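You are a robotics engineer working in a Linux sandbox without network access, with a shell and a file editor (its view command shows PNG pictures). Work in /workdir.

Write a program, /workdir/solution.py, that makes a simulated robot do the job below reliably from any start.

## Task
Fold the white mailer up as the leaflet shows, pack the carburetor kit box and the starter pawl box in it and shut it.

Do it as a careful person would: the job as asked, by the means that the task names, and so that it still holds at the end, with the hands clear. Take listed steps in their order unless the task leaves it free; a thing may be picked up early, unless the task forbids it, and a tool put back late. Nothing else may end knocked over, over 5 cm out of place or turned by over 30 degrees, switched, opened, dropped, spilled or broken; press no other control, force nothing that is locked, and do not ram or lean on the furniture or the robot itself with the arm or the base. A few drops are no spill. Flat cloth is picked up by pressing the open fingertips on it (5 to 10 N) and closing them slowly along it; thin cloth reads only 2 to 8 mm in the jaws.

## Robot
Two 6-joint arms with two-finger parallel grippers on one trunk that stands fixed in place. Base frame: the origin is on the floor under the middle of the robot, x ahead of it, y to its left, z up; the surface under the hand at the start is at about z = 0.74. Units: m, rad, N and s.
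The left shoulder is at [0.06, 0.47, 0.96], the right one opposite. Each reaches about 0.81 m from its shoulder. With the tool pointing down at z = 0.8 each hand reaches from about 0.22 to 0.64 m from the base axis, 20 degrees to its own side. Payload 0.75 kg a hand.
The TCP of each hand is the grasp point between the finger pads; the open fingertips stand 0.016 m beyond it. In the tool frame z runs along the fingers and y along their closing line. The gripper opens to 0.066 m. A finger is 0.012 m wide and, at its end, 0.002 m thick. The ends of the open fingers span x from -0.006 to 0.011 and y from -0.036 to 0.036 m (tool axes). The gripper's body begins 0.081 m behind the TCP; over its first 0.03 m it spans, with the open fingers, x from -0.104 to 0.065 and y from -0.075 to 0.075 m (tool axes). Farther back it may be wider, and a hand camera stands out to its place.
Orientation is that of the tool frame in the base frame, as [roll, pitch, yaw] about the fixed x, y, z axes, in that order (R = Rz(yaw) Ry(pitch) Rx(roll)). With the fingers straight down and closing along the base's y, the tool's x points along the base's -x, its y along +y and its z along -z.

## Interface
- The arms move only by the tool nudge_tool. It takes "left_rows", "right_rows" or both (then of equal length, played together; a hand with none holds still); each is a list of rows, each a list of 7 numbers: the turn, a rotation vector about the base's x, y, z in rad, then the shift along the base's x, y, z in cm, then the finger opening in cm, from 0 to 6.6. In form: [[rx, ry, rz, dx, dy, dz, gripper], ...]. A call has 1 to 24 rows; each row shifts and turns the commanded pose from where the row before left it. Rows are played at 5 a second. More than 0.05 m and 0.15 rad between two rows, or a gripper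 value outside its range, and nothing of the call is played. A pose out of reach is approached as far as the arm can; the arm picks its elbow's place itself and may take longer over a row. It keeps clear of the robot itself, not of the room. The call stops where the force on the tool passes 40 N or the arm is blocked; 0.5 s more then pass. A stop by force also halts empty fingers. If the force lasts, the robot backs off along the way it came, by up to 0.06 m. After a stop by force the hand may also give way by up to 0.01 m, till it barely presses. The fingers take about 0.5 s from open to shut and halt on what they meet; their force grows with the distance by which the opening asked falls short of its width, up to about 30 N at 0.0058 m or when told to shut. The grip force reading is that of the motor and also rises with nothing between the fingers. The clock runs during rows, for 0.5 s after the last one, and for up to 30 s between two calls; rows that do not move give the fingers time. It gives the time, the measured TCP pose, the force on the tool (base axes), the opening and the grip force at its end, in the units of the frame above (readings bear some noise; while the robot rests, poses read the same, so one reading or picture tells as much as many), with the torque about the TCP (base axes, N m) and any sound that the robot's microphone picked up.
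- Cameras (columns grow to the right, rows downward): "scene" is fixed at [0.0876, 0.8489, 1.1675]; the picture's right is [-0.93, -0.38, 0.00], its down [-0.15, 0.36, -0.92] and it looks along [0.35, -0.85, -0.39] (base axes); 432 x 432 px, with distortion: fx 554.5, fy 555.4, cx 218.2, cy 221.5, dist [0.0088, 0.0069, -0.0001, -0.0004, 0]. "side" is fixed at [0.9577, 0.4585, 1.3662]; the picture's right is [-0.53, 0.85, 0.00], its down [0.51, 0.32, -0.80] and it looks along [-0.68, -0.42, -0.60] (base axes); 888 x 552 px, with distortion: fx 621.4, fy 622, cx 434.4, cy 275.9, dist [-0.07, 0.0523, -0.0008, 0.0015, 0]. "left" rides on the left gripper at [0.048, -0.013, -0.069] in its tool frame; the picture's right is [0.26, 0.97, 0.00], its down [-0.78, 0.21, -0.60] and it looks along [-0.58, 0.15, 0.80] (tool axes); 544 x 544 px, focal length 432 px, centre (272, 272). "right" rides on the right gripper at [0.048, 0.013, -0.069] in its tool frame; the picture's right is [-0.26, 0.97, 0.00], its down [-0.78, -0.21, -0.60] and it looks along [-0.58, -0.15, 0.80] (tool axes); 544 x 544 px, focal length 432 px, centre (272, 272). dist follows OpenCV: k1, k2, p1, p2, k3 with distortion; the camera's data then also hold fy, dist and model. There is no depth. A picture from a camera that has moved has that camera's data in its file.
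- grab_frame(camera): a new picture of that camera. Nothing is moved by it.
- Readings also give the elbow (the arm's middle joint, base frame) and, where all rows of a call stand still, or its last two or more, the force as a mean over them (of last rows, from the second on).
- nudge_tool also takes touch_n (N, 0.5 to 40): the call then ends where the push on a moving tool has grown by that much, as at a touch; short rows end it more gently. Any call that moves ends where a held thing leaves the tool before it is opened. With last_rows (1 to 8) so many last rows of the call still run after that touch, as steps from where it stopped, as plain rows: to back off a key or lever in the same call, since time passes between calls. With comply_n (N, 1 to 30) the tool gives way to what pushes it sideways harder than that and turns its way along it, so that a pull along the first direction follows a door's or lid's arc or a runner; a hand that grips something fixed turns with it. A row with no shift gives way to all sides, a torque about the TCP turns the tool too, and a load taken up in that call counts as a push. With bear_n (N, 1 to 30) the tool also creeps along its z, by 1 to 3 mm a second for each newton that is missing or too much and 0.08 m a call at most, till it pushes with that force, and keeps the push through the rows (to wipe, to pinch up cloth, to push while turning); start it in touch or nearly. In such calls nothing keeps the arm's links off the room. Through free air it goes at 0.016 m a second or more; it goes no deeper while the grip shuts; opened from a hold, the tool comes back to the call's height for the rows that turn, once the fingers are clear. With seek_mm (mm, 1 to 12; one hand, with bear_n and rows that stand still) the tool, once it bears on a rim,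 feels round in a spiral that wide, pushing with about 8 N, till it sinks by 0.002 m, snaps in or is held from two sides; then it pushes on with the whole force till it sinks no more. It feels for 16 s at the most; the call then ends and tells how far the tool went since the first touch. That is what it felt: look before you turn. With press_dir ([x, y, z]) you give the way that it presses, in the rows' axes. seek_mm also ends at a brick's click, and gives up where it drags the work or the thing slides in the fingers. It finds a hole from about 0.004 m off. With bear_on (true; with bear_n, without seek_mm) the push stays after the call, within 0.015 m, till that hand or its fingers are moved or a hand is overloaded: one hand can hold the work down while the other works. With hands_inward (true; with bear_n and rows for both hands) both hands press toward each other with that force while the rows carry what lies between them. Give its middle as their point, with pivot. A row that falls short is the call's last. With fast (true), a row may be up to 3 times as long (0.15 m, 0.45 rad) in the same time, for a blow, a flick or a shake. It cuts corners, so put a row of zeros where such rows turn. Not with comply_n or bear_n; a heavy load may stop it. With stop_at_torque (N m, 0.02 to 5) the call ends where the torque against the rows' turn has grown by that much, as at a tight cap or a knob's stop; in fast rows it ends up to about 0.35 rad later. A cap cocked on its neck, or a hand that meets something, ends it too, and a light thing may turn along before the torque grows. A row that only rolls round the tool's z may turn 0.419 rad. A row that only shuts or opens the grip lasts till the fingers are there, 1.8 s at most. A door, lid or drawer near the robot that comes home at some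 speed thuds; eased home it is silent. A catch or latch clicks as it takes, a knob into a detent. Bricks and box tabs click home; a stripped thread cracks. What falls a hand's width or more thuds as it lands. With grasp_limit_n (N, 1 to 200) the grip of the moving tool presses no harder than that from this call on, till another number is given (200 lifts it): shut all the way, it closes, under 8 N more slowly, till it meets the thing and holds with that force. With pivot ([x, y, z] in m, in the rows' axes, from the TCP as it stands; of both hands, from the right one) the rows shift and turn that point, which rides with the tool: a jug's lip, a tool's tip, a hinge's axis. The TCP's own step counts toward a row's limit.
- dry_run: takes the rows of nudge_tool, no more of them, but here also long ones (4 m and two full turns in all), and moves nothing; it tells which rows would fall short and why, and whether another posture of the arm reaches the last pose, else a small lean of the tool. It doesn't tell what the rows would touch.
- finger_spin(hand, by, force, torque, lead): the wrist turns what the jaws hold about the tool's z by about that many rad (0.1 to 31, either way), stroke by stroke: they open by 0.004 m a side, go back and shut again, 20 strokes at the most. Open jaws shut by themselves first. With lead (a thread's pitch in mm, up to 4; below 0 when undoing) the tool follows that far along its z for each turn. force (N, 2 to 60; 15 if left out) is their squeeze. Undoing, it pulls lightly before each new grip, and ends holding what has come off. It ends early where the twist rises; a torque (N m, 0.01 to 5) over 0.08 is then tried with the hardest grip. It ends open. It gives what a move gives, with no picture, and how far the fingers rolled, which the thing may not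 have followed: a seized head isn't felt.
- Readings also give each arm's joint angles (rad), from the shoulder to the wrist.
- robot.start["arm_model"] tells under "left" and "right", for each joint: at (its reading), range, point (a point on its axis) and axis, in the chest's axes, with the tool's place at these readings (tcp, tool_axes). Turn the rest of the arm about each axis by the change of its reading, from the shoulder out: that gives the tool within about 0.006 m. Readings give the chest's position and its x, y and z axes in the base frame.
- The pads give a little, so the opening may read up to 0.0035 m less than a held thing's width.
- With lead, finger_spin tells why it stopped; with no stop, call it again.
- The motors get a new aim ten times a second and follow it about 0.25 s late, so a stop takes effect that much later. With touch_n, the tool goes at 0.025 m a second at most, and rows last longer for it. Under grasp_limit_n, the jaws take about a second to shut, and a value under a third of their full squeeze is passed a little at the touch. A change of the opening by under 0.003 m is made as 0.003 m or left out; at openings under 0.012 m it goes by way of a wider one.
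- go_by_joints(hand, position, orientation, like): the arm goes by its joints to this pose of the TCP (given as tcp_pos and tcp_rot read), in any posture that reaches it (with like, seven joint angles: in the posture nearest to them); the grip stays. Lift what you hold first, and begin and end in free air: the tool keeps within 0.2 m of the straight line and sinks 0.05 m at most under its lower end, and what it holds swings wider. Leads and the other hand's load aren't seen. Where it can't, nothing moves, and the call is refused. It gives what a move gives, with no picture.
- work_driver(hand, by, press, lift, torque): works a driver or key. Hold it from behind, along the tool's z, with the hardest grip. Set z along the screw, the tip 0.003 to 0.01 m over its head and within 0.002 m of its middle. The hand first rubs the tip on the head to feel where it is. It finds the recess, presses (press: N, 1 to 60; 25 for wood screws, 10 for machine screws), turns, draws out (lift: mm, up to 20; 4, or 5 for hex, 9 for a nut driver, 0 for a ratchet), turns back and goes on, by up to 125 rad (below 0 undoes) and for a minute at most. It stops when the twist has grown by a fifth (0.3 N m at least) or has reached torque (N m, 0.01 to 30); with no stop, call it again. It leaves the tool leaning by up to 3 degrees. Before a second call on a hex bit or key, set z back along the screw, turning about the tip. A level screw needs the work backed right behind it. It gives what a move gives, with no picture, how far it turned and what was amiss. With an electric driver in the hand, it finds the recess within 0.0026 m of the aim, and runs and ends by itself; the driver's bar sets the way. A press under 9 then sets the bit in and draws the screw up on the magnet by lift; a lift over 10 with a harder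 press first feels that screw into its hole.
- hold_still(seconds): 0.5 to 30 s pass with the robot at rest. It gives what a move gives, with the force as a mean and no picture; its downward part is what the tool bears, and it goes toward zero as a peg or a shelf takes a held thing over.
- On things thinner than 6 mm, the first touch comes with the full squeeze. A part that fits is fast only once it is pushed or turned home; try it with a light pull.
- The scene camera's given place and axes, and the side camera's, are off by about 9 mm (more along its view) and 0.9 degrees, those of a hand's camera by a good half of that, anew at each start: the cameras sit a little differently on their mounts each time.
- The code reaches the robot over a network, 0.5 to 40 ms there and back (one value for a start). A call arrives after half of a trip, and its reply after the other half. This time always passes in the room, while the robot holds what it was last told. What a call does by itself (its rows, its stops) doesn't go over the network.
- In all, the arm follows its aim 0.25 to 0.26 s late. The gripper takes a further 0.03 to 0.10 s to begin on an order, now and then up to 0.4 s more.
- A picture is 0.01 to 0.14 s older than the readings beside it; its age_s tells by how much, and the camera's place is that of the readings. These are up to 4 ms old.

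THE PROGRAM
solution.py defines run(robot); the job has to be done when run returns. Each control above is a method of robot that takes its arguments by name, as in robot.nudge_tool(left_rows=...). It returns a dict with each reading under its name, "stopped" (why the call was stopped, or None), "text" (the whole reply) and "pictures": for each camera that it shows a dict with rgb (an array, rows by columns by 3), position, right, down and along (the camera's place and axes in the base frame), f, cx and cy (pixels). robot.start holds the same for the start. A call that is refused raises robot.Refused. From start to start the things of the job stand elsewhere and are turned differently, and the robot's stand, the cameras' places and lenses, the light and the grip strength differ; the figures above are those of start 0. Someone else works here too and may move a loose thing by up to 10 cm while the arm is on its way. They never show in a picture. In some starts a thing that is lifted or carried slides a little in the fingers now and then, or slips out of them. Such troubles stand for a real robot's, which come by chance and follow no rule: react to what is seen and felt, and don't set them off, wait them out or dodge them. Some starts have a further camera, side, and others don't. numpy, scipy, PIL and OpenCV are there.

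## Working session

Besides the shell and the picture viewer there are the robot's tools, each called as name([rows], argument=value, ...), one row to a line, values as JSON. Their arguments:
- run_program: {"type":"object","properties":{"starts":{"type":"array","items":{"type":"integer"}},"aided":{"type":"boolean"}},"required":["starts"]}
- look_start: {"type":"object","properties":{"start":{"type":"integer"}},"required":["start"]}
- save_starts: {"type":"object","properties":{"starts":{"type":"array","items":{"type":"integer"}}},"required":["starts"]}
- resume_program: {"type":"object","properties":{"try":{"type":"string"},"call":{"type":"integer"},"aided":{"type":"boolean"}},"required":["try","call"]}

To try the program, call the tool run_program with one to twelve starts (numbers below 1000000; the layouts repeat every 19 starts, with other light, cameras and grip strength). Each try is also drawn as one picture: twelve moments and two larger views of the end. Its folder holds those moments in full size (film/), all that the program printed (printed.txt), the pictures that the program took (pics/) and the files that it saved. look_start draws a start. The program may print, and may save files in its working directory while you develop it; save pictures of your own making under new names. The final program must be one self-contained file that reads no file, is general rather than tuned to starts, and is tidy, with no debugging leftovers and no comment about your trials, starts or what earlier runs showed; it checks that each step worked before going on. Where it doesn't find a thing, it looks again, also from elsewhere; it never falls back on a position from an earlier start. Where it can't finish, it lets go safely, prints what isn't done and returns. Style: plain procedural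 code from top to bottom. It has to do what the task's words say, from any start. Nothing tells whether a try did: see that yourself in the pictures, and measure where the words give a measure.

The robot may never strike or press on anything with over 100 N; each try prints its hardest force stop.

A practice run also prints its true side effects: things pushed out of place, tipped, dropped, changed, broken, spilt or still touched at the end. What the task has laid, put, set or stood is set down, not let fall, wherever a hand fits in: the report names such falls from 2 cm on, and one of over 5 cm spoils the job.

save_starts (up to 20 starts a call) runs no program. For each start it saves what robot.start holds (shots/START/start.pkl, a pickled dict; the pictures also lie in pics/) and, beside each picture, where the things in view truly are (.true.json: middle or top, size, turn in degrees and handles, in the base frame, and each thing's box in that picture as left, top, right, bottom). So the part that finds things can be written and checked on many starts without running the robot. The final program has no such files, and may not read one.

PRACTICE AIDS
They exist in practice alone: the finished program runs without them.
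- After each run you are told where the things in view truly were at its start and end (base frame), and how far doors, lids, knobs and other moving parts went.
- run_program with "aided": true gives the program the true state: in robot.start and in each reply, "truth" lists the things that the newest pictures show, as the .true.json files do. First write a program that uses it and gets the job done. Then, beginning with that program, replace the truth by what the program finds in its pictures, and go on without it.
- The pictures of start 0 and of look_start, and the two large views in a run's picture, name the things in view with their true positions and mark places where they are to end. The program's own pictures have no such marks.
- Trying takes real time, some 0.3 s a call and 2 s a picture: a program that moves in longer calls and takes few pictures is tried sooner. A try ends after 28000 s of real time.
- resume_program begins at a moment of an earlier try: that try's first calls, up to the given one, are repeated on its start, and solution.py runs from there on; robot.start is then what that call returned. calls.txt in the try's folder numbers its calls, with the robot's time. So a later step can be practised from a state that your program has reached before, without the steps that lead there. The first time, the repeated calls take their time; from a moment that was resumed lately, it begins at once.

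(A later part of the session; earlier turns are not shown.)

```bash
cd /workdir; cat src/f_fold.py
```

```text
# ---------------------------------------------------------------- hands on the mailer

def spot(hand, point, axes, finger=0.0):
    """A pose given for the mailer's right side, mirrored for the left hand.

    The point (mm) lies by finger from the middle of the jaws, along their closing line.
    """
    point = np.array(point, float) - axes[:, 1] * finger
    if hand == "left":
        point, axes = point * [-1, 1, 1], np.diag([-1, 1, 1]) @ axes @ np.diag([1, -1, 1])
    return pose_at(point, axes)


def raised(pose, height):
    return pose[0] + EZ * height / 1000, pose[1]


def drawn_back(pose, distance):
    return pose[0] - pose[1][:, 2] * distance / 1000, pose[1]


def lifted(pose, height):
    """Off a pressed place: straight up at first, then along a steep tool's own axis."""
    return drawn_back(raised(pose, 6), height - 6) if pose[1][2, 2] < -0.86 else raised(pose, height)


def touch_down(hand, pose):
    """Lower the hand to this pose, and on until it is held up. How much higher (mm) that was."""
    move(free=True, **{hand: lifted(pose, 20)})
    move(step=5, free=True, **{hand: lifted(pose, 12)})
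    move(step=5, **{hand: raised(pose, 6)})
    lag = min((tip(hand)[0] - pose[0])[2] * 1000 - 6, 2)
    for depth in (3.5, 6, 8.5, 11):
        move(step=4, **{hand: raised(pose, -depth)})
        height = (tip(hand)[0] - pose[0])[2] * 1000
        if height + depth > max(lag, 0) + 3:
            break
    return height


def hold_down(hand, x, y, axes, opening, force=12.0, height=40):
    """Press the card on the table with both fingertips."""
    pose = spot(hand, (x, y, 4), axes)
    fly(hand, lifted(pose, height), opening)
    pose = ARM[hand]["held"] = raised(pose, touch_down(hand, pose))
    move(step=4, **{hand: pressed(hand, pose, -EZ * force)})


def hold_floor(hand, x, y, lean, force=18.0):
    hold_down(hand, x, y, turn(EX, lean) @ tilted(180, 0, -90), OPEN, force)


def let_go(hand, height=45):
    move(step=20, **{hand: [lifted(ARM[hand]["held"], 8), lifted(ARM[hand]["held"], height)]})


def pry(hand, edge, spin, radius, height, force):
    """Set one open finger on the table against a panel's side edge, push, and draw the edge up."""
    def at_edge(depth, z):
        return spot(hand, (edge[0] - depth, edge[1], z), tilted(180, 10, spin), -OPEN / 2 * np.sign(spin))

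    fly(hand, at_edge(-6, 40), OPEN)
    table = touch_down(hand, at_edge(-6, 0))
    way = unit(at_edge(1, 0)[0] - at_edge(0, 0)[0])
    push = (pressed(hand, at_edge(0, 0), way * force)[0] - at_edge(0, 0)[0]) @ way * 1000
    move(step=3, **{hand: [at_edge(-4, table - 2)] + [at_edge(push, table - 1.5)] * 3})
    trace(("in", round(push)), hand)
    move(step=2, **{hand: [at_edge(push * (1 - 0.5 * t * t) + radius - np.sqrt(radius ** 2 - (t * height) ** 2), t * height)
                           for t in (0.25, 0.5, 0.75, 1)]})
    trace("up", hand)
    move(step=8, **{hand: [at_edge(-12, height), at_edge(-12, height + 25)]})
    return table


def on_arc(x, hinge, radius, angle, behind=1.4):
    """A point on the outer face of a wall that turns about the level line Y = hinge."""
    c, s = np.cos(np.radians(angle)), np.sin(np.radians(angle))
    return np.array([x, hinge + np.sign(hinge) * (radius * c + behind * s), 1.4 + radius * s - behind * c])


def start_wall(hand, end):
    """Bend an ear of the front (end -1) or back wall (1) up, slide a finger on under the wall, and lift that."""
    def under(angle, out=0.0):
        axes = tilted(180, np.interp(angle, [6, 92], [55, 74]), 90 - max(end, 0) * 0.45 * max(angle - 20, 0))
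        point = on_arc(72 + out, 51.5 * end, 56, angle, 1.4 + 3 * np.sin(np.radians(angle)))
        return spot(hand, point, axes, -OPEN / 2)

    hold_floor(OTHER[hand], *((10, -12, 6) if end > 0 else (30, 6, 13)))
    pry(hand, (131.5, 72 if end > 0 else -88), 90 * end, 46.5, 33, 6.5)
    fly(hand, raised(under(3, 75), 30))
    move(free=True, step=10, **{hand: under(3, 75)})
    move(step=6, **{hand: [under(3, 12), under(6)]})
    trace("under", hand)
    move(step=6, **{hand: [under(angle) for angle in (18, 30, 45, 60, 75, 90, 100)]})
    NOW["reply"] = NOW["robot"].hold_still(seconds=3)
    trace("lift", hand)
    move(step=10, **{hand: [under(70), under(46), under(44, 75), raised(under(44, 75), 40)]})
    NOW["folds"].update({"back" if end > 0 else "front": 47, "%s %s ear" % (hand, "back" if end > 0 else "front"): 22})
    let_go(OTHER[hand])
    trace("out", hand)


def push_along(hand, poses, step=6.0, most=0.02):
    """Push through these poses, aiming beyond each by as much as the soft arm fell short of the last."""
    lead = np.zeros(3)
    for pose in poses:
        move(step=step, **{hand: (pose[0] + lead, pose[1])})
        lead += pose[0] - tip(hand)[0]
        lead *= most / max(most, np.linalg.norm(lead))
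    trace("push", hand)


def hold_side(hand):
    hold_down(hand, 146, 0, tilted(180, 38, 0), OPEN, 22)


def flatten_back():
    """Fold the back wall right down onto the floor by its lid, so that it springs back to upright."""
    def on_lid(angle, bend, out=0.0):
        slope = np.radians(angle + bend)
        point = on_arc(55, 51.5, 69.2, angle, 0) + [0, 32 * np.cos(slope) + 4 * np.sin(slope), 32 * np.sin(slope) - 4 * np.cos(slope)]
        axes = tilted(np.interp(angle, [90, 150], [195, 180]), np.interp(angle, [35, 60, 90, 150], [77, 82, 70, 42]), 0)
        return spot("right", point - unit(axes[:, 2] * [1, 1, 0]) * out, axes)

    hold_side("left")
    fly("right", raised(on_lid(34, 0, 95), 15), 0)
    move(free=True, step=10, right=on_lid(34, 0, 95))
    move(step=10, right=on_lid(34, 0))
    trace("behind", "right", "left")
    push_along("right", [on_lid(*angles) for angles in ((48, 2), (66, 3), (84, 4), (102, 5), (120, 6), (134, 8), (141, 10))])
    NOW["reply"] = NOW["robot"].hold_still(seconds=4)
    trace("flat", "right")
    move(step=12, right=[on_lid(angle, 0) for angle in (130, 110, 90, 68)] + [on_lid(64, 0, 80)])
    NOW["folds"].update(back=80, lid=5)
    let_go("left")
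    trace("out", "right")


def flatten_front():
    """Fold the front wall right down onto the floor, so that it springs back to upright."""
    def on_front(angle):
        axes = turn(EX, np.interp(angle, [50, 150], [5, 24])) @ tilted(180, 0, 90)
        point = on_arc(-15, -51.5, np.interp(angle, [40, 60, 140], [64, 58, 54]), angle, np.interp(angle, [40, 90, 175], [12, 7, 3]))
        return spot("right", point, axes)

    hold_side("left")
    start = on_front(38)
    start = (start[0] + at(0, -14, 0) - at(0, 0, 0), start[1])
    fly("right", raised(start, 30), 0)
    move(free=True, step=10, right=start)
    push_along("right", [on_front(angle) for angle in (42, 58, 74, 90, 106, 122, 136, 144)])
    NOW["reply"] = NOW["robot"].hold_still(seconds=4)
    trace("flat", "right")
    move(step=10, right=[on_front(angle) for angle in (125, 100, 70)] + [raised(on_front(60), 70)])
    NOW["folds"]["front"] = 77
    let_go("left")
    trace("out", "right")


def on_panel(name, folds, x, y, behind):
    """A point (mm, in the mailer's frame) behind a panel, with these folds changed, and the way to push it on."""
    R, t = panel_frames(np.zeros(3), {**NOW["folds"], **folds})[name]
    return R @ [x, y, -behind] + (t - EZ * TABLE) * 1000, R[:, 2]


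def stage_of(hand, point, axes, finger, opening, force):
    """One finger (+1 or -1 along the closing line) at a point, pushing with a force given in the mailer's frame."""
    return (spot(hand, point, axes, finger * opening / 2), float(opening),
            rot(EZ * NOW["place"][2]) @ (force * np.array([-SIDE[hand], 1, 1])))


def sweep(hand, stages, most=0.016):
    """Push through (pose, opening, force) stages, aiming beyond each by as much as the arm fell short of the last."""
    lead = np.zeros(3)
    for pose, opening, force in stages:
        aim = pressed(hand, pose, force)
        move(step=6, grips={hand: opening}, **{hand: (aim[0] + lead, pose[1])})
        lead = 0.5 * lead + 0.7 * (pose[0] - tip(hand)[0])
        lead *= most / max(most, np.linalg.norm(lead))
        trace(round(opening), hand)


def fold_ear(hand, end):
    """Sweep an ear in with one finger, then pinch it flat on its wall, so that it springs back to square."""
    wall = "back" if end > 0 else "front"
    ear = "right %s ear" % wall

    def stage(angle, reach, behind, spare, force):
        height = np.interp(angle, [45, 100], [13, 33 if end > 0 else 24])
        axes = tilted(177, np.interp(angle, [45, 100], [50, 66])) if end > 0 else tilted(184, 46)
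        point, way = on_panel(ear, {ear: angle}, 85 + reach, (51 + height) * end, behind)
        point[2] = height
        opening = (on_panel(wall, {}, 60, (51 + height) * end, spare)[0] - point)[1] * end
        return stage_of(hand, point, axes, end, np.clip(opening, 14 * (angle < 170), OPEN), way * force)

    hold_floor(OTHER[hand], 20, 0, 13, 22)
    start, opening, _ = stage(-8, 34, 22, 0, 0)
    fly(hand, drawn_back(start, 50), opening)
    move(free=True, **{hand: start})
    sweep(hand, [stage(*figures) for figures in ((15, 36, 6, 18, 3), (45, 36, 4, 18, 3), (75, 35, 3, 18, 2.5), (100, 34, 3, 10, 2.5),
                                                 (125, 33, 3, 4, 2), (150, 31, 3, 2, 1))])
    last = stage(178, 30, 3, 2, 0)
    move(step=6, grips={hand: 0}, **{hand: last[0]})
    NOW["reply"] = NOW["robot"].hold_still(seconds=3)
    trace("pinch", hand)
    for pose, opening, _ in (stage(140, 33, 5, 14, 0), stage(100, 38, 8, 18, 0)):
        move(step=10, grips={hand: opening}, **{hand: pose})
    move(**{hand: drawn_back(pose, 60)})
    NOW["folds"]["%s %s ear" % (hand, wall)] = 98
    let_go(OTHER[hand], 90)
    trace("out", hand)


def on_side(hand, rise, roll, reach, axes, finger, opening, force, inward=0.0, y=-17):
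    point, way = on_panel("right inner", {"right outer": rise, "right top": roll / 2, "right inner": roll / 2}, 164.1 + reach, y, 1.4)
    if opening is None:
        opening = np.clip(90 + np.interp(roll, [90, 150], [12, 1]) - point[0], 0, OPEN)
    return stage_of(hand, point, axes, finger, opening, way * force + np.cross(way, EY) * inward)


def front_grip(hand, x=45, tilt=22):
    return spot(hand, on_panel("front", {}, x, -101, 0)[0], turn(EX, 90 - NOW["folds"]["front"]) @ tilted(180, tilt, 0))


def take_front(hand):
    """Pinch the raised front wall."""
    pose = front_grip(hand)
    fly(hand, raised(pose, 40), 40)
    move(free=True, step=10, **{hand: pose})
    grip(options={"grasp_limit_n": 200}, **{hand: 0})
    trace(gap(hand), hand)
    ARM[hand]["held"] = pose


def leave_front(hand):
    move(**{hand: ARM[hand]["held"]})
    grip(**{hand: 30})
    move(**{hand: raised(ARM[hand]["held"], 45)})


def raise_side(hand):
    """Tip the mailer up by its front wall, put a finger under a side, and push that up and over against the ears."""
    def stage(rise, roll, reach, tilt, force):
        return on_side(hand, rise, roll, reach, tilted(180, tilt, 90), -1, OPEN, force)

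    def tipped(degrees):
        R, hinge = turn(at(1000, 0, 0) - at(0, 0, 0), -degrees), at(0, 51.5, 0)
        return hinge + R @ (held[0] - hinge), R @ held[1]

    holder = OTHER[hand]
    take_front(holder)
    held = ARM[holder]["held"]
    fly(hand, raised(stage(2, 0, 88, 50, 0)[0], 30), OPEN)
    move(free=True, step=10, **{hand: stage(2, 0, 88, 50, 0)[0]})
    move(step=8, **{holder: [tipped(9), tipped(18)]})
    trace("tipped", holder, hand)
    move(step=8, **{hand: stage(2, 0, 52, 50, 0)[0]})
    trace("under", hand)
    move(step=6, **{holder: [tipped(9), held, pressed(holder, held, -EZ * 9)], hand: [stage(rise, 0, 52, 51, 0)[0] for rise in (5, 8, 10)]})
    trace("down", holder, hand)
    sweep(hand, [stage(*figures) for figures in ((28, 0, 52, 52, 1), (48, 0, 50, 55, 1.5), (70, 0, 50, 58, 1.5), (90, 3, 50, 60, 2),
                                                 (92, 25, 50, 60, 4), (92, 50, 50, 60, 4), (92, 70, 50, 63, 3.5))])
    NOW["reply"] = NOW["robot"].hold_still(seconds=2)
    back = [stage(*figures)[0] for figures in ((92, 40, 52, 60, 0), (70, 25, 55, 60, 0), (42, 22, 55, 58, 0))]
    move(step=12, **{hand: back + [drawn_back(back[-1], 50)]})
    NOW["folds"].update({hand + " outer": 48, hand + " top": 29, hand + " inner": 2})
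    leave_front(holder)
    trace("out", hand)


def hold_astride(hand):
    hold_down(hand, 94, 3, turn(EX, 16) @ tilted(180, -3, -90), OPEN, 24, 90)


def draw_ears(hand):
    """Press on the tops of two ears and close the jaws: that draws the front and back walls upright."""
    pose = spot(hand, (76, 0, 68), tilted(180, 55, 0))
    fly(hand, raised(pose, 30), OPEN)
    pose = ARM[hand]["held"] = raised(pose, touch_down(hand, pose))
    for opening in (66, 56, 46, 36, 26):
        move(step=4, grips={hand: opening}, **{hand: pressed(hand, raised(pose, (opening - OPEN) * 0.2), -EZ * 11)})
        trace(opening, hand)


def lock_side(hand):
    """Roll a raised side's inner half down over the ears, and pinch the two halves till the tab drops into its slot."""
    def axes(tilt):
        return turn(EX, 16) @ tilted(180, tilt, -90)

    def stage(rise, roll, reach, tilt, opening, force):
        return on_side(hand, rise, roll, reach, axes(tilt), -1, opening, force, y=0)

    first = not NOW["locked"]
    hold_astride(OTHER[hand])
    start = stage(38, 20, 52, 12, OPEN, 0)[0]
    start = (start[0] + (spot(hand, (12, 0, 0), axes(0))[0] - at(0, 0, 0)), start[1])
    fly(hand, start, OPEN)
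    sweep(hand, [stage(*figures) for figures in ((62, 30, 52, 15, OPEN, 1.5), (88, 36, 52, 18, OPEN, 2), (92, 55, 48, 18, OPEN, 3),
                                                 (92, 76, 45, 16, OPEN, 3.5))])
    NOW["folds"].update({hand + " outer": 91, hand + " top": 68, hand + " inner": 10})
    if first:
        let_go(OTHER[hand], 90)
        draw_ears(OTHER[hand])
    sweep(hand, [stage(*figures) for figures in ((92, 98, 48, 14, None, 3), (91, 120, 52, 11, None, 3), (90, 145, 56, 8, None, 2))])
    NOW["folds"].update({hand + " outer": 90, hand + " top": 90, hand + " inner": 90, "front": 88, "back": 88})
    clicks = NOW["clicks"]
    for attempt in range(4):
        if attempt:
            move(grips={hand: 50}, **{hand: drawn_back(spot(hand, (74, 0, 20), axes(0)), 70)})
            move(step=10, **{hand: spot(hand, (72, 0, 20), axes(0))})
        for _ in range(3):
            move(step=6, grips={hand: 34}, options={"grasp_limit_n": 200}, **{hand: spot(hand, (74, 0, 11), axes(0))})
            move(step=2.5, grips={hand: 0}, **{hand: spot(hand, (82, 0, 16), axes(0))})
            trace(("pinch", gap(hand)), hand)
            if gap(hand) < 13:
                break
        pinch = tip(hand)[0], ARM[hand]["goal"][1]
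        move(step=3, **{hand: pressed(hand, pinch, -EZ * 9)})
        trace(("down", gap(hand)), hand)
        for limit in (10, 6, 3, 2):
            grip(5, {"grasp_limit_n": limit}, **{hand: 0})
            trace((limit, gap(hand)), hand)
        grip(3, {"grasp_limit_n": 200}, **{hand: 30})
        move(**{hand: drawn_back(spot(hand, (82, 0, 16), axes(0)), 85)})
        top = spot(hand, (83, 0, 72), axes(0))
        move(grips={hand: 0}, **{hand: raised(top, 25)})
        top = raised(top, touch_down(hand, top))
        for force in (12, 22):
            move(step=4, **{hand: pressed(hand, top, -EZ * force)})
            trace(force, hand)
        move(**{hand: [raised(top, 10), raised(top, 30)]})
        if NOW["clicks"] > clicks:
            NOW["locked"].append(hand)
            break
    move(**{hand: raised(top, 50)})
    let_go(OTHER[hand], 50 if first else 90)
    trace("out", hand)


def outline_points(place):
    """The corners of all panels in the base frame, with the mailer at that place."""
    return np.vstack([t + PANEL_POINTS[name] @ R.T for name, (R, t) in panel_frames(place, NOW["folds"]).items()])


def on_the_way(start, goal, share):
    """A place part of the way to another, turning about the blank's middle and keeping off the leaflet."""
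    def middle(yaw):
        return np.array([-np.sin(yaw), np.cos(yaw), 0]) * 0.06

    yaw = start[2] + share * ((goal[2] - start[2] + np.pi) % (2 * np.pi) - np.pi)
    place = (1 - share) * (start + middle(start[2])) + share * (goal + middle(goal[2])) - middle(yaw)
    place[2] = yaw
    x, _, z = outline_points(place).T
    return place - EX * max((x - NOW["leaflet"] - 0.3 * (z - TABLE)).max() + 0.005, 0)


def is_at(goal, distance=0.012, degrees=4.0):
    off = on_the_way(NOW["place"], goal, 1) - NOW["place"]
    return np.hypot(*off[:2]) < distance and abs(off[2]) < np.radians(degrees)


def drag(goal):
    """Slide the mailer toward a place under the pressing fingertips of both hands, as far as they can go."""
    def pressing(hand, place, point):
        return np.array([*place[:2], TABLE]) + rot(EZ * place[2]) @ point / 1000, tilted(65 * SIDE[hand], 0)

    def fits(hand, point):
        poses = [pressing(hand, place, point) for place in places]
        return (off_card(point) < -14 and (NOW["folds"].get("back", 0) < 10 or point[1] < 10)
                and all(reachable(hand, pose) and 0.24 < pose[0][0] < NOW["leaflet"] - 0.07 for pose in poses))

    start, pairs = NOW["place"], []
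    for share in (1, 0.75, 0.5, 0.35, 0.2, 0.1):
        places = [on_the_way(start, goal, share * t) for t in (0, 0.25, 0.5, 0.75, 1)]
        if abs(places[-1][2] - start[2]) > np.radians(56):
            continue
        across = rot(-EZ * places[2][2]) @ EY * 100
        middles = sorted(lattice([-120, -60], [120, 160], 15), key=lambda p: np.hypot(p[0], p[1] - 25))
        pairs = ({hand: np.r_[middle, 4] + across * side for hand, side in SIDE.items()} for middle in middles)
        points = next((pair for pair in pairs if all(fits(hand, pair[hand]) for hand in SIDE)), None)
        if points:
            break
    else:
        raise Stuck("the hands do not reach the mailer")
    park(*SIDE)
    for hand in SIDE:
        fly(hand, raised(pressing(hand, start, points[hand]), 40), 0)
    for hand in SIDE:
        points[hand][2] += touch_down(hand, pressing(hand, start, points[hand]))
    lead = {hand: np.zeros(3) for hand in SIDE}
    for count, place in enumerate([start] + places[1:] + places[-1:]):
        poses = {hand: pressing(hand, place, points[hand]) for hand in SIDE}
        move(step=8, **{hand: (pressed(hand, poses[hand], -EZ * 9)[0] + lead[hand], poses[hand][1]) for hand in SIDE})
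        for hand in SIDE:
            lead[hand] = np.clip(lead[hand] + (poses[hand][0] - tip(hand)[0]) * [0.7, 0.7, 0] * (count > 0), -0.015, 0.015)
    NOW["place"] = places[-1]
    trace(("dragged", share), *SIDE)
    move(step=20, **{hand: [raised(poses[hand], height) for height in (10, 70)] for hand in SIDE})


def slide_by_wall(hand, place):
    """Take the raised front wall and slide the mailer to another place."""
    def on_wall():
        return spot(hand, on_panel("front", {}, 32, -98, 0)[0], turn(EX, 90 - NOW["folds"]["front"]) @ tilted(180, 0, 0))

    start = NOW["place"]
    park(OTHER[hand])
    fly(hand, drawn_back(on_wall(), 50), 40)
    move(free=True, step=10, **{hand: on_wall()})
    grip(**{hand: 0})
    trace(gap(hand), hand)
    poses = []
    for t in (0.25, 0.5, 0.75, 1):
        NOW["place"] = on_the_way(start, place, t)
        poses.append(on_wall())
    move(step=8, **{hand: poses})
    trace("slid", hand)
    grip(**{hand: 30})
    move(**{hand: drawn_back(on_wall(), 50)})
```

```bash
cd /workdir; cat src/g_pack.py src/h_job.py
```

```text
# ---------------------------------------------------------------- packing

SLOTS = {"carburetor kit box": -27, "starter pawl box": 33}  # where each lies along the floor, mm


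def grasp_pose(hand, middle, yaw, height, lean):
    """Across the width of a box that lies with its length along yaw, the tool leaning toward its near end."""
    return np.array([*middle[:2], TABLE + height - 0.0125]), rot(EZ * (yaw + np.pi / 2)) @ turn(EX, lean) @ tilted(180, 0, -90)


def best_grasp(box, leans):
    """(hand, yaw, lean) with which a hand reaches the box most easily, or None."""
    for lean in leans:
        choices = []
        for hand, side in SIDE.items():
            for yaw in (box["yaw"], box["yaw"] + np.pi):
                pose = grasp_pose(hand, box["middle"], yaw, box["size"][2], lean)
                if reachable(hand, pose) and reachable(hand, raised(pose, 50)) and joints_for_tip(hand, pose)[4] > 0.3:
                    choices.append((abs(joints_for_tip(hand, pose)[5]) - 20 * side * box["middle"][1], hand, yaw, lean))
        if choices:
            return min(choices)[1:]
    return None


def pick_up(name, hand, yaw, lean):
    """Take a small box lightly by its long sides and lift it. Gives the tool's axes."""
    box = NOW["boxes"][name]
    grasp = grasp_pose(hand, box["middle"], yaw, box["size"][2], lean)
    fly(hand, raised(grasp, 50), OPEN)
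    move(free=True, **{hand: raised(grasp, 22)})
    settle(hand)
    move(step=8, **{hand: grasp})
    grip(options={"grasp_limit_n": 10}, **{hand: 0})
    trace(gap(hand), hand)
    if abs(gap(hand) + 1 - box["size"][1] * 1000) > 4:
        raise Stuck("the %s is not in the jaws" % name)
    NOW["carrying"] = NOW["boxes"].pop(name)
    move(step=12, **{hand: raised(grasp, 45)})


def release(hand, spare):
    box, NOW["carrying"] = NOW["carrying"], None
    grip(4, {"grasp_limit_n": 200}, **{hand: min(box["size"][1] * 1000 + spare, OPEN)})
    return box


def clearance(box, points):
    """How far (m) the nearest of these points lies from a small box, seen from above."""
    local = np.abs((points - box["middle"]) @ rot(EZ * box["yaw"]))[:, :2]
    return np.linalg.norm(np.maximum(local - box["size"][:2] / 2, 0), axis=1).min()


def work_area(goal):
    """Points where the mailer will pass on its way to the goal, and where the hands will work low over the table."""
    areas = [lattice([0.2, -0.31, 0], [0.485, 0.25, 0], 0.015), lattice([0.26, -0.36, 0], [0.39, 0.36, 0], 0.015)]
    return np.vstack(areas + [outline_points(on_the_way(NOW["place"], goal, t)) for t in np.linspace(0.1, 1, 19)])


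def set_aside(name, area):
    """Move a small box to the nearest spot that is clear of the work."""
    box = NOW["boxes"][name]
    grasp = best_grasp(box, (17, 32, 2))
    if grasp is None:
        raise Stuck("the %s is out of reach" % name)
    hand, yaw, lean = grasp
    side = SIDE[hand]
    farthest = max(side * box["middle"][1], 0.29)
    taken = np.vstack([outline_points(NOW["place"])] + [other["middle"][None] for other in NOW["boxes"].values() if other is not box])
    spots = [dict(box, middle=np.array([x, y * side, box["middle"][2]]), yaw=-side * np.pi / 2)
             for x, y in lattice([0.33, 0.2], [min(NOW["leaflet"] - 0.05, 0.55), farthest], 0.012)]
    spots = [s for s in spots if reachable(hand, raised(grasp_pose(hand, s["middle"], s["yaw"], box["size"][2], lean), 45))]
    goal = max(spots, key=lambda s: 5 * min(clearance(s, taken), 0.012) + min(clearance(s, area), 0.02)
               - 0.02 * np.linalg.norm(s["middle"] - box["middle"]))
    park(OTHER[hand])
    pick_up(name, hand, yaw, lean)
    pose = grasp_pose(hand, goal["middle"], goal["yaw"], box["size"][2], lean)
    fly(hand, raised(pose, 45))
    move(step=6, **{hand: raised(pose, -1)})
    release(hand, 20)
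    NOW["boxes"][name] = goal
    trace(("aside", goal["middle"], clearance(goal, area)))
    move(**{hand: raised(pose, 60)})


def pack(name):
    """Lay a small box on the mailer's floor, its length from front to back."""
    def over_floor(y, height):
        return pose_at((x, y, rest + height), turn(EY, -4 * np.sign(x)) @ turn(EX, 17) @ tilted(180, 0, -90))

    box = NOW["boxes"][name]
    x, rest = SLOTS[name], box["size"][2] * 1000 - 8.5
    hand, yaw, lean = best_grasp(box, (17,))
    park(OTHER[hand])
    pick_up(name, hand, yaw, lean)
    fly(hand, over_floor(-25, 100))
    move(free=True, step=10, **{hand: over_floor(1, 80)})
    settle(hand)
    trace(gap(hand), hand)
    move(step=10, **{hand: [over_floor(3, 60), over_floor(3, 8)]})
    move(step=3, **{hand: over_floor(3, -1)})
    trace(gap(hand), hand)
    release(hand, 7)
    NOW["packed"].append(name)
    move(step=12, **{hand: [over_floor(3, 30), over_floor(-3, 75), over_floor(-25, 100)]})
    trace("out", hand)


# ---------------------------------------------------------------- the lid

def hold_inside(hand):
    hold_down(hand, 96, 11, turn(EX, 25) @ tilted(180, -3, -90), OPEN, 24, 100)


def fold_flap(hand):
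    """Take the tuck flap from the side and roll the hand about its crease."""
    def on_flap(angle, out=0.0):
        point, _ = on_panel("flap", {"flap": angle}, 55 + out, 220.1 + 42, 0)
        return spot(hand, point, turn(EX, NOW["folds"]["lid"] + angle) @ tilted(180, 88, 180))

    hold_inside(OTHER[hand])
    fly(hand, on_flap(0, 60), 40)
    move(free=True, step=10, **{hand: on_flap(0)})
    grip(**{hand: 0})
    trace(gap(hand), hand)
    for angles in ((15, 30), (45, 60), (75, 90), (105, 120), (135, 150)):
        move(step=6, **{hand: [on_flap(angle) for angle in angles]})
        trace(gap(hand), hand)
    NOW["reply"] = NOW["robot"].hold_still(seconds=4)
    move(step=10, **{hand: [on_flap(angle) for angle in (130, 105, 80)]})
    grip(**{hand: 30})
    move(**{hand: on_flap(80, 70)})
    NOW["folds"]["flap"] = 80
    let_go(OTHER[hand], 100)
    trace("out", hand)


def fold_wing(hand):
    """Sweep a lid wing in with one finger, then pinch it flat on the lid, so that it springs back to square."""
    def stage(angle, reach, behind, spare, force):
        point, way = on_panel("right wing", {"right wing": angle}, 77 + reach, 172, behind)
        opening = (on_panel("lid", {}, 60, 172, spare)[0] - point)[1]
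        return stage_of(hand, point, tilted(177, 76), 1, np.clip(opening, 14 * (angle < 170), OPEN), way * force)

    hold_inside(OTHER[hand])
    start, opening, _ = stage(-8, 46, 22, 0, 0)
    fly(hand, drawn_back(start, 50), opening)
    move(free=True, **{hand: start})
    sweep(hand, [stage(*figures) for figures in ((15, 48, 6, 18, 3), (45, 48, 4, 18, 3), (75, 47, 3, 18, 2.5), (100, 46, 3, 10, 2.5),
                                                 (125, 44, 3, 4, 2), (150, 40, 3, 2, 1))])
    last = stage(178, 36, 3, 2, 0)
    move(step=6, grips={hand: 0}, **{hand: last[0]})
    NOW["reply"] = NOW["robot"].hold_still(seconds=3)
    trace("pinch", hand)
    for pose, opening, _ in (stage(140, 42, 5, 14, 0), stage(100, 50, 8, 18, 0)):
        move(step=10, grips={hand: opening}, **{hand: pose})
    move(**{hand: drawn_back(pose, 75)})
    NOW["folds"][hand + " wing"] = 98
    let_go(OTHER[hand], 100)
    trace("out", hand)


def shut_lid(hand):
    """Take the lid by its front crease, squeeze the flap in, and lead it down behind the front wall."""
    def stage(lid, flap, spare, along, down):
        folds = {"lid": lid, "flap": flap}
        on_lid, way = on_panel("lid", folds, 12, 220.1 - 24, 1.4 + spare)
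        on_flap, _ = on_panel("flap", folds, 12, 220.1 + 24, 1.4 + spare)
        axes = turn(EX, NOW["folds"]["back"] + lid + flap / 2 - 180) @ tilted(180, np.interp(lid, [10, 32, 50], [44, 24, 8]), 0)
        return stage_of(hand, on_lid, axes, -1, np.linalg.norm(on_lid - on_flap), way * down + np.cross(EX, way) * along)

    def on_top(lid, lean, opening, force):
        point, way = on_panel("lid", {"lid": lid}, 10, 220.1 - 22, 3)
        return stage_of(hand, point, turn(EX, lean) @ tilted(180, 8, 0), -1, opening, way * force)

    def push(stages):
        for pose, opening, force in stages:
            move(step=6, grips={hand: opening}, **{hand: (pressed(hand, pose, force)[0], pose[1])})
            trace(round(opening), hand)

    lid, flap = NOW["folds"]["lid"], NOW["folds"]["flap"]
    park(OTHER[hand])
    start, opening, _ = stage(lid, flap, 8, 0, 0)
    fly(hand, drawn_back(start, 55), opening)
    move(free=True, step=10, **{hand: start})
    push([stage(lid, 100, 0, 2, 0), stage(lid + 3, 118, 0, 6, 1)]
         + [stage(angle, 120, 0, along, 3) for angle, along in ((18, 8), (32, 7), (45, 4), (57, 3), (68, 2))])
    push([on_top(70, 30, 45, 3), on_top(78, 15, OPEN, 4), on_top(88, 0, OPEN, 6), on_top(90, 0, OPEN, 15)])
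    NOW["reply"] = NOW["robot"].hold_still(seconds=3)
    move(step=8, **{hand: [raised(on_top(90, 0, OPEN, 0)[0], height) for height in (10, 80)]})
    NOW["folds"].update(lid=90, flap=88)
    trace("out", hand)


# ---------------------------------------------------------------- the job

BLANK_PLACE = np.array([0.37, 0.0, np.radians(-105)])  # where the front and back walls are folded
BOX_PLACE = np.array([0.36, 0.0, np.radians(-90)])  # where all the rest is done


def retreat():
    """Let go and draw both hands back."""
    NOW["carrying"] = None
    for hand in SIDE:
        restart_command(hand)
    grip(4, {"grasp_limit_n": 200}, **{hand: min(max(gap(hand) + 12, 30), OPEN) for hand in SIDE})
    for hand in SIDE:
        pose = tip(hand)
        if pose[0][2] < TABLE + 0.16:
            move(step=10, **{hand: [raised(pose, 4), drawn_back(raised(pose, 4), 75)]})


def until(done, what, action, *arguments, tries=3, doubt=()):
    """Do a step and look at the result, again if need be, until it is seen to be done."""
    for _ in range(tries):
        if done():
            return
        trace(("STEP", what))
        try:
            action(*arguments)
        except Stuck as trouble:
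            print("While trying to %s: %s." % (what, trouble))
            trace(("STUCK", str(trouble)))
            retreat()
        look(*doubt)
    if not done():
        raise Stuck("could not " + what)


def fold(name, least, action, *arguments, doubt=()):
    until(lambda: NOW["folds"][name] > least, "fold the " + name, action, *arguments, doubt=(name, *doubt))


def make_room(goal):
    for name in SLOTS:
        look_for_box(name)
        area = work_area(goal)
        if clearance(NOW["boxes"][name], area) < 0.008:
            set_aside(name, area)


def lay_out():
    find_blank()
    find_leaflet(calibrate(VIEWS[::2]))
    trace(("leaflet", NOW["leaflet"]))
    make_room(BLANK_PLACE)
    until(lambda: is_at(BLANK_PLACE), "slide the blank between the arms", drag, BLANK_PLACE, tries=8)
    park(*SIDE)
    calibrate(VIEWS)
    make_room(BLANK_PLACE)


def fold_walls():
    fold("back", 30, start_wall, "right", 1, doubt=["right back ear"])
    until(lambda: is_at(BLANK_PLACE), "slide the blank between the arms", drag, BLANK_PLACE)
    fold("back", 72, flatten_back, doubt=["lid"])
    fold("front", 30, start_wall, "left", -1, doubt=["left front ear"])
    fold("front", 70, flatten_front)
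    until(lambda: is_at(BOX_PLACE), "set the mailer straight", slide_by_wall, "right", BOX_PLACE)


def fold_ears():
    for hand in ("right", "left"):
        fold(hand + " back ear", 85, fold_ear, hand, 1, doubt=["back"])
        fold(hand + " front ear", 85, fold_ear, hand, -1, doubt=["front"])


def fold_sides():
    for hand in ("right", "left"):
        until(lambda: is_at(BOX_PLACE, 0.018, 6), "set the mailer straight", slide_by_wall, "right", BOX_PLACE)
        fold(hand + " outer", 30, raise_side, hand, doubt=[hand + " top"])
        until(lambda: hand in NOW["locked"], "lock the %s side" % hand, lock_side, hand, doubt=[hand + " outer", hand + " top"])


def pack_boxes():
    for name in SLOTS:
        look_for_box(name)
        until(lambda: name in NOW["packed"], "pack the " + name, pack, name)


def shut():
    fold("flap", 65, fold_flap, "right", doubt=["lid"])
    for hand in ("right", "left"):
        fold(hand + " wing", 88, fold_wing, hand, doubt=["lid"])
    fold("lid", 85, shut_lid, "right", doubt=["flap"])


STAGES = [lay_out, fold_walls, fold_ears, fold_sides, pack_boxes, shut]
```

```bash
cd /workdir; cat dev/exp.py dev/lib.py dev/brief.sh dev/show.sh dev/off.py dev/clear.py; cat solution.py
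```

```text
from lib import *
import lib
LOG=open('log.txt','w')
def pr(*a):
    print(*[np.round(x,1).tolist() if isinstance(x,np.ndarray) else (round(float(x),3) if isinstance(x,(float,np.floating)) else x) for x in a],file=LOG,flush=True)
def short(n): return ''.join(w[0] for w in n.split()).upper() if ' ' in n else n
def T(*names):
    pl,f,th=truth_of(NOW.get('truth',[]))
    s=' '.join(f'{short(n)}={v:.{int(abs(v)<6)}f}' for n,v in f.items() if (not names and abs(v)>3.5) or any(k in n for k in names))
    if pl is not None and 'tref' in NOW:
        pl=to_cal(pl); d=in_mailer(np.r_[pl[:2],th['white mailer']['centre'][2]]); s+=f" |d {d[0]:.0f} {d[1]:.0f} {d[2]:.0f} {(np.degrees(pl[2]-NOW['place'][2])+180)%360-180:.0f} t{th['white mailer']['tilt']}"
    return s
def H(h): 
    r=NOW['reply']; p=in_mailer(tip(h)[0]); g=in_mailer(ARM[h]['goal'][0])
    return f"{h[0]}:({p[0]:.0f},{p[1]:.0f},{p[2]:.1f}) e({p[0]-g[0]:.0f},{p[1]-g[1]:.0f},{p[2]-g[2]:.0f}) F{np.round(np.array(r[h+'_wrist_force'])@rot(EZ*NOW['place'][2])).astype(int).tolist()}".replace(', ',',')+(' STOP '+r['stopped'][:60] if r['stopped'] else '')
def setup(robot,tag):
    begin(Proxy(robot)); fn=f'/workdir/dev/cal_{tag}.pkl'
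    if os.path.exists(fn):
        c=pickle.load(open(fn,'rb'))
        for h in SIDE: ARM[h].update(cal=c[h][0],mount=c[h][1]); ARM[h]['goal']=tip(h)
        NOW['place']=c['place']
        away()
    else:
        e=calibrate(); pr('cal',e,NOW['place'].tolist()); 
        for h in SIDE: pr(h,ARM[h]['cal']*1000)
        pickle.dump(dict(place=NOW['place'],**{h:(ARM[h]['cal'],ARM[h]['mount']) for h in SIDE}),open(fn,'wb'))
    t=truth_of(robot.start['truth'])[0]; NOW['toff']=NOW['place']-t
def true_place():
    pl=truth_of(NOW['truth'])[0]; return pl+NOW['toff']

def finger(x,y,z,R,opening=66.0):
    """pose that puts the lower finger's end at x,y,z"""
    p,A=pose_at((x,y,z),R); return p+A[:,1]*opening/2000*np.sign(A[2,1]),A
def FH(h,opening=66.0):
    p,A=tip(h); g,B=ARM[h]['goal']; s=np.sign(B[2,1]); p=in_mailer(p-A[:,1]*opening/2000*s); g=in_mailer(g-B[:,1]*opening/2000*s)
    return f"{h[0]}f:({p[0]:.0f},{p[1]:.0f},{p[2]:.1f}) e({p[0]-g[0]:.0f},{p[1]-g[1]:.0f},{p[2]-g[2]:.1f}) F{np.round(np.array(NOW['reply'][h+'_wrist_force'])@rot(EZ*NOW['place'][2])).astype(int).tolist()}".replace(', ',',')

import copy
class Proxy:
    def __init__(s,robot,n=0): s.r=robot; s.start=robot.start; s.Refused=robot.Refused; s.n=n; s.log=[]
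    def __getattr__(s,name):
        f=getattr(s.r,name)
        def g(**k):
            s.n+=1; r=f(**k)
            if name=='nudge_tool':
                s.log.append(({h:ARM[h]['command'] for h in SIDE},{a:b for a,b in r.items() if a not in('pictures','truth')}))
                snd=[l for l in r['text'].split('\n') if 'sound' in l.lower() or 'click' in l.lower()]
                if snd: pr('SOUND',snd)
                if any('out of reach' in k for k in r): pr('REACH',[k for k in r if 'out of reach' in k][0][:40])
                if r['stopped']: pr('STOPPED',r['stopped'][:NOW.get('stoplen',100)])
            if 'truth' in r: NOW['truth']=r['truth']
            return r
        return g
def ck(name,say=True):
    n=NOW['robot'].n
    if say: pr('CK',name,n,'t',NOW['reply']['t'])
    now={k:v for k,v in NOW.items() if k not in('robot','views')}; now['reply']={k:v for k,v in now['reply'].items() if k!='pictures'}
    pickle.dump((n,now,{h:dict(a,pictures=[]) for h,a in ARM.items()}),open(f'ck_{n}.pkl','wb'))
def resume(robot,run,n):
    n,now,arm=pickle.load(open(_g.glob(f'/workdir/runs/{run}*/ck_{n}.pkl')[0],'rb'))
    NOW.update(now); ARM.update(arm); NOW['robot']=Proxy(robot,n)
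def dump(): pickle.dump((NOW['robot'].log,ARM),open('calls.pkl','wb'))
def FM(f): return rot(EZ*NOW['place'][2])@np.array(f,float)
def hold(s): NOW['reply']=NOW['robot'].hold_still(seconds=s)
def EH(side='right'):
    f=truth_of(NOW['truth'])[1]; a=np.radians(np.cumsum([f.get(side+' '+n,np.nan) for n in('outer','top','inner')]))
    return f"edge {88.2+np.cos(a)@[69.1,6.8,67.4]:.1f},{np.sin(a)@[69.1,6.8,67.4]:.1f}"
def trace(tag,*hands):
    pr(' ',tag,*[H(h) for h in hands],T())
lib.trace=trace
def to_cal(p):
    t,c=NOW['tref']; d=c[2]-t[2]; return np.r_[c[:2]+rot(EZ*d)[:2,:2]@(np.array(p[:2])-t[:2]),p[2]+d]
def true_look(*doubt):
    if 'tref' not in NOW: return
    tr=[]; NOW['tag']=('look',NOW['robot'].n,doubt,NOW['place'].copy(),dict(NOW['folds']),list(NOW['packed']),NOW['tref'])
    for h in SIDE: fly(h,look_pose(h),OPEN)
    for n in ('left','right')+(('scene',) if NOW.get('rec',1) else ()): snap(n); tr+=NOW['truth']
    NOW['tag']=None; NOW['truth']=tr; pl,f,th=truth_of(tr); old=NOW['place']
    if pl is not None: NOW['place']=to_cal(pl); NOW['place'][2]=old[2]+(NOW['place'][2]-old[2]+np.pi)%(2*np.pi)-np.pi
    NOW['folds'].update(f); pr('LOOK',NOW['robot'].n,NOW['place']*[1000,1000,57.3],'moved',(NOW['place']-old)*[1000,1000,57.3],T().split('|')[0])
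    ck('auto',False)
def true_box(name):
    h='left' if 'carb' in name else 'right'; th=truth_of(NOW['robot'].start['truth'])[2]
    guess=NOW['boxes'][name]['middle'] if name in NOW['boxes'] else np.array(th[name]['centre'])
    NOW['tag']=('box',name,NOW['place'].copy(),dict(NOW['folds']),NOW['tref']); park(OTHER[h])
    for v in (-45,45):
        pose=view_pose(h,guess,tilted(heading(h,guess)+v,0),0.27)
        if roomy(h,pose): fly(h,pose,OPEN); snap(h)
    NOW['tag']=None; t=truth_of(NOW['truth'])[2][name]; p=to_cal([*t['centre'][:2],np.radians(t['yaw'])])
    NOW['boxes'][name]=dict(middle=np.r_[p[:2],t['centre'][2]],yaw=p[2],size=np.array(t['size'])); pr('BOX',name[:4],p*[1000,1000,57.3],t['tilt'])
_cal=lib.calibrate
def aided_cal(a):
    NOW['tag']=('cal',len(a)); r=_cal(a); NOW['tag']=None
    if 'truth' in NOW:
        t=truth_of([x for p in REC[-6:] for x in p['truth']])[0]; c=NOW['place'].copy(); t[2]=c[2]+(t[2]-c[2]+np.pi)%(2*np.pi)-np.pi
        NOW['tref']=(t,c); pr('toff',(c-t)*[1000,1000,57.3])
    return r
lib.calibrate=aided_cal
def use_truth(): lib.look=true_look; lib.look_for_box=true_box
def F(n): return truth_of(NOW['truth'])[1].get(n,np.nan)
def away():
    for h in SIDE: fly(h,park_pose(h))

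_play=lib.play
def dev_play(paths,grips=None,free=False,**o):
    import inspect
    where=[f'{f.function}:{f.lineno}' for f in inspect.stack()[1:5] if f.function not in('move','fly','<module>')][:1]
    for h,path in paths.items():
        if OTHER[h] in paths: continue
        pl,bx,lf=NOW['place'],NOW['boxes'],NOW['leaflet']; NOW.update(place=None,boxes={},leaflet=9)
        pts,rad=obstacles(h); lib.TABLE=0
        g=ARM[h]['grip'] if not grips or h not in grips else float(np.broadcast_to(grips[h],len(path))[-1])
        qs=np.array([joints_for_tip(h,p) for p in path])
        c=min(room(h,q,hand_blocks(h,g),pts,rad) for q in qs[::-2])
        lib.TABLE=0.74; NOW.update(place=pl,boxes=bx,leaflet=lf)
        if c<0.008: pr('   TIGHT',h,where,round(c*1000))
        if qs[:,2].min()<0.5 or abs(qs[:,3]).max()>2.75 or qs[:,4].min()<0.22 or qs[:,4].max()>2.05 or abs(qs[:,5]).max()>2.97: pr('   JOINTS',h,where,qs[:,2:].min(0),qs[:,2:].max(0))
    return _play(paths,grips,free,**o)
lib.play=dev_play
BOXN={'carb':'carburetor kit box','pawl':'starter pawl box'}
def true_boxes():
    th=truth_of(NOW['truth'])[2]
    for k,n in BOXN.items():
        if n in th: NOW['boxes'][k]=dict(middle=np.array(th[n]['centre'])+[*NOW['toff'][:2],0],yaw=np.radians(th[n]['yaw']),size=np.array(th[n]['size']))
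def B():
    th=truth_of(NOW['truth'])[2]
    return ' '.join(f"{k}{np.round(in_mailer(np.array(th[n]['centre'])+[*NOW['toff'][:2],0])).tolist()} y{th[n]['yaw']-np.degrees(NOW['place'][2]):.0f} t{th[n]['tilt']}" for k,n in BOXN.items() if n in th)
# recording of pictures for offline vision work
REC=[]
_snap=lib.snap
def rec_snap(name):
    p=_snap(name); REC.append(dict({k:v for k,v in p.items() if k!='rgb'},png=cv2.imencode('.png',p['rgb'])[1].tobytes(),truth=NOW.get('truth'),tag=NOW.get('tag'),
        hands={h:(joints(h),gap(h)) for h in SIDE},cam=camera_of(p),mount=ARM[name]['mount'] if name in SIDE else None,t=NOW['reply']['t'])); return p
lib.snap=snap=rec_snap
def save_rec(**k): pickle.dump(dict(pics=REC,arm={h:dict(a,pictures=[]) for h,a in ARM.items()},now={a:b for a,b in NOW.items() if a not in('robot','views','reply')},**k),open('rec.pkl','wb'))
def load_rec(run):
    d=pickle.load(open(_g.glob(f'/workdir/runs/{run}*/rec.pkl')[0],'rb'))
    for p in d['pics']: p['rgb']=cv2.imdecode(np.frombuffer(p.pop('png'),np.uint8),1)
    ARM.update(d['arm']); NOW.clear(); NOW.update(d['now']); return d
import glob as _g

def go(robot,first=0,last=9,back=None):
    t0=time.time()
    try:
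        if back: resume(robot,*back)
        else: begin(Proxy(robot))
        for st in STAGES[first:last]: st()
        pr('DONE')
    except Stuck as e: pr('FAILED',str(e))
    except Exception as e:
        import traceback; pr(traceback.format_exc())
    finally:
        pr('calls',NOW['robot'].n,'pics',len(REC),'cpu',round(time.process_time()),'real',round(time.time()-t0)); save_rec(start=robot.start.get('truth'))
import glob as _g
for _f in sorted(_g.glob('/workdir/src/[a-y]_*.py')): exec(compile(open(_f).read(),_f,'exec'),globals())
import pickle,json,os,time
np.set_printoptions(suppress=True,linewidth=200,precision=3)
TN={'front wall':'front','back wall':'back','lid':'lid','tuck flap':'flap'}
for _w in SIDE: TN.update({_w+' front ear':_w+' front ear',_w+' back ear':_w+' back ear',_w+' outer wall':_w+' outer',_w+' wall top':_w+' top',_w+' inner wall':_w+' inner',_w+' lid wing':_w+' wing'})
def truth_of(things):
    th={t['name']:t for t in things}; m=th.get('white mailer')
    return (np.array([*m['centre'][:2],np.radians(m['yaw'])]) if m else None),{TN[n[13:]]:t['now'] for n,t in th.items() if 'now' in t},th
def shot_truth(i):
    return truth_of([t for f in _g.glob(f'/workdir/shots/{i}/pics/*.true.json') for t in json.load(open(f))['things']])
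#!/bin/bash
# usage: brief.sh run-prefix : the log without the fine trace
for d in /workdir/runs/$1*/; do echo $d; grep -E "LOOK|STEP|STUCK|FAILED|DONE|BOX|toff|cal|STOP|REACH|JOINTS|TIGHT|leaflet|blank|aside|dragged|rror|File" $d/log.txt | sed -E 's/ [LR][FB]E=(9[6-9]|10[0-2])\b//g; s/ [LR][IOT]=(8[6-9]|9[0-3])\b//g; s/ [LR][FB]E=(89|90)\b//g; s/ (front|back)=(89|90)\b//g; s/ lid=[0-6]\.[0-9]//; s/ \|d .*//; s/(STEP.[^)]*\)).*/\1/; s/np.float64//g' | uniq; done
#!/bin/bash
# usage: show.sh [n pics] [cols] [height]
d=$(ls -dt /workdir/runs/*/ | head -1); cd $d; echo $d; cat log.txt | sed -E 's/ [LR][FB]E=(9[6-9]|10[0-2])\b//g; s/ [LR][IOT]=(8[6-9]|9[0-3])\b//g; s/ [LR][FB]E=(89|90)\b//g; s/ (front|back)=(89|90)\b//g; s/ lid=[0-6]\.[0-9]//; s/ \|d -?0 -?[01] [12] -?0 t0//'
[ -n "$1" ] && cd pics && python3 /workdir/dev/mont.py ${2:-3} ${3:-400} $(ls *.png | sort -n | tail -$1)
exit 0
"""Fake robot for offline checks of the motions."""
import os,sys
sys.path.insert(0,'/workdir/dev'); os.chdir('/workdir/pics')
import exp
from exp import *
import clear
exp.LOG=sys.stdout
class Fake:
    def hold_still(s,**k): return NOW['reply']
WORST={}; WATCH=[None]
def fake_play(paths,grips=None,free=False,**o):
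    for h,p in paths.items():
        ARM[h]['goal']=p[-1]; ARM[h]['aim']=joints_for_tip(h,p[-1])
        if grips and h in grips: ARM[h]['grip']=float(np.broadcast_to(grips[h],len(p))[-1])
    return True
exp._play=fake_play
lib.tip=lambda h:ARM[h]['goal']; lib.joints=lambda h:joints_for_tip(h,ARM[h]['goal']); lib.gap=lambda h:ARM[h]['grip']
lib.trace=lambda *a:None; lib.pressed=lambda h,p,f:p; lib.settle=lambda *a,**k:None
def _td(h,p): lib.move(**{h:p}); return 0
lib.touch_down=_td
def start(x=0.37,y=0,yaw=-104,folds={},leaflet=0.58):
    clear.offline(x,y,yaw); NOW.update(robot=Fake(),reply={'stopped':None},folds=dict(folds),boxes={},leaflet=leaflet)
    for h in SIDE: ARM[h].update(goal=park_pose(h),grip=66)
def rep(tag,folds={},limit=8,**poses):
    clear.report(tag,{h:p[0] for h,p in poses.items()},{h:p[1] for h,p in poses.items()},dict(NOW['folds'],**folds),limit)
from lib import *
from scipy.spatial import ConvexHull
import itertools
def box(x,y,z): return np.array(list(itertools.product(x,y,z)),float)
def parts(hand,gap):
    P={}
    for s in(-1,1):
        f=[[x,s*(gap/2+y),z] for z,xs,ys in((0,(-5,5),(0,2.3)),(-50,(-24,18),(5,25)),(-62,(-30,26),(6,28)),(-92,(-23,18),(7,28))) for x in xs for y in ys]
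        P['f+' if s>0 else 'f-']=np.array(f,float)
    c=-13*SIDE[hand]
    P.update(rail=box((-24,26),(-77,77),(-90,-117)),cam=box((20,63),(c-12,c+12),(-87,-109)),block=box((-115,-40),(-35,35),(-110,-155)),motor=box((-42,20),(-38,38),(-117,-230)))
    return P
_c={}
def hulls(hand,gap):
    k=(hand,round(gap))
    if k not in _c:
        out={}
        for n,v in parts(hand,gap).items():
            h=ConvexHull(v); pts=[a+(b-a)*t for s in h.simplices for a,b in itertools.combinations(v[s],2) for t in np.linspace(0,1,9)]
            out[n]=(np.unique(np.round(h.equations,5),axis=0),np.unique(np.round(pts,1),axis=0))
        _c[k]=out
    return _c[k]
PP={}
for n,(_,_,_,poly) in PANELS.items():
    poly=np.array(poly,np.float32); lo,hi=poly.min(0),poly.max(0)
    g=[(x,y) for x in np.arange(lo[0],hi[0],5) for y in np.arange(lo[1],hi[1],5) if cv2.pointPolygonTest(poly,(float(x),float(y)),False)>0]
    g+=[a+(b-a)*t for a,b in zip(poly,np.roll(poly,-1,0)) for t in np.linspace(0,1,int(np.linalg.norm(b-a)/3)+2)]
    PP[n]=np.c_[np.array(g),np.zeros(len(g))]/1000
def sd(pts,pose,eq): 
    l=(pts-pose[0])@pose[1]*1000; return (l@eq[:,:3].T+eq[:,3]).max(1).min()
def clearance(poses,gaps,place=None,folds=None,skip=()):
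    out={}
    def put(k,v): out[k]=min(out.get(k,1e9),v)
    W={h:{n:poses[h][0]+p/1000@poses[h][1].T for n,(e,p) in hulls(h,gaps[h]).items()} for h in poses}
    for h in poses:
        for n,p in W[h].items():
            if n[0]!='f': put(f'{h[0]}.{n}/table',(p[:,2].min()-TABLE)*1000)
            put(f'{h[0]}.{n}/platform',np.maximum(p[:,0]-0.17,p[:,2]-0.825).min()*1000)
    if len(poses)==2:
        for a,b in(('left','right'),('right','left')):
            for n,(e,_) in hulls(a,gaps[a]).items():
                for m,p in W[b].items(): put(f'l.{n}/r.{m}' if a=='left' else f'l.{m}/r.{n}',sd(p,poses[a],e))
    if folds is not None:
        for name,(R,t) in panel_frames(place,folds).items():
            pts=PP[name]@R.T+t
            for h in poses:
                for n,(e,_) in hulls(h,gaps[h]).items():
                    if n[0]=='f' and pts[:,2].max()<TABLE+0.003: continue
                    put(f'{h[0]}.{n}/{name}',sd(pts,poses[h],e)-1.4)
    return out
def qinfo(h,pose):
    q=joints_for_tip(h,pose); return f"{h[0]}q[{q[2]:.1f} {q[3]:.1f} {q[4]:.1f} {q[5]:.1f}]"
def report(tag,poses,gaps,folds,limit=12):
    c=clearance(poses,gaps,NOW['place'],folds)
    print(tag,*[qinfo(h,p) for h,p in poses.items()],' '.join(f'{k}={v:.0f}' for k,v in sorted(c.items(),key=lambda kv:kv[1])[:7] if v<limit))
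def offline(x=0.36,y=0,yaw=-90):
    for h in SIDE: ARM[h]=dict(cal=np.zeros(15),mount=nominal_mount(h))
    NOW['place']=np.array([x,y,np.radians(yaw)])
import sys
sys.path.insert(0,'/workdir/dev')
from exp import *
def run(robot):
    use_truth(); go(robot)
```

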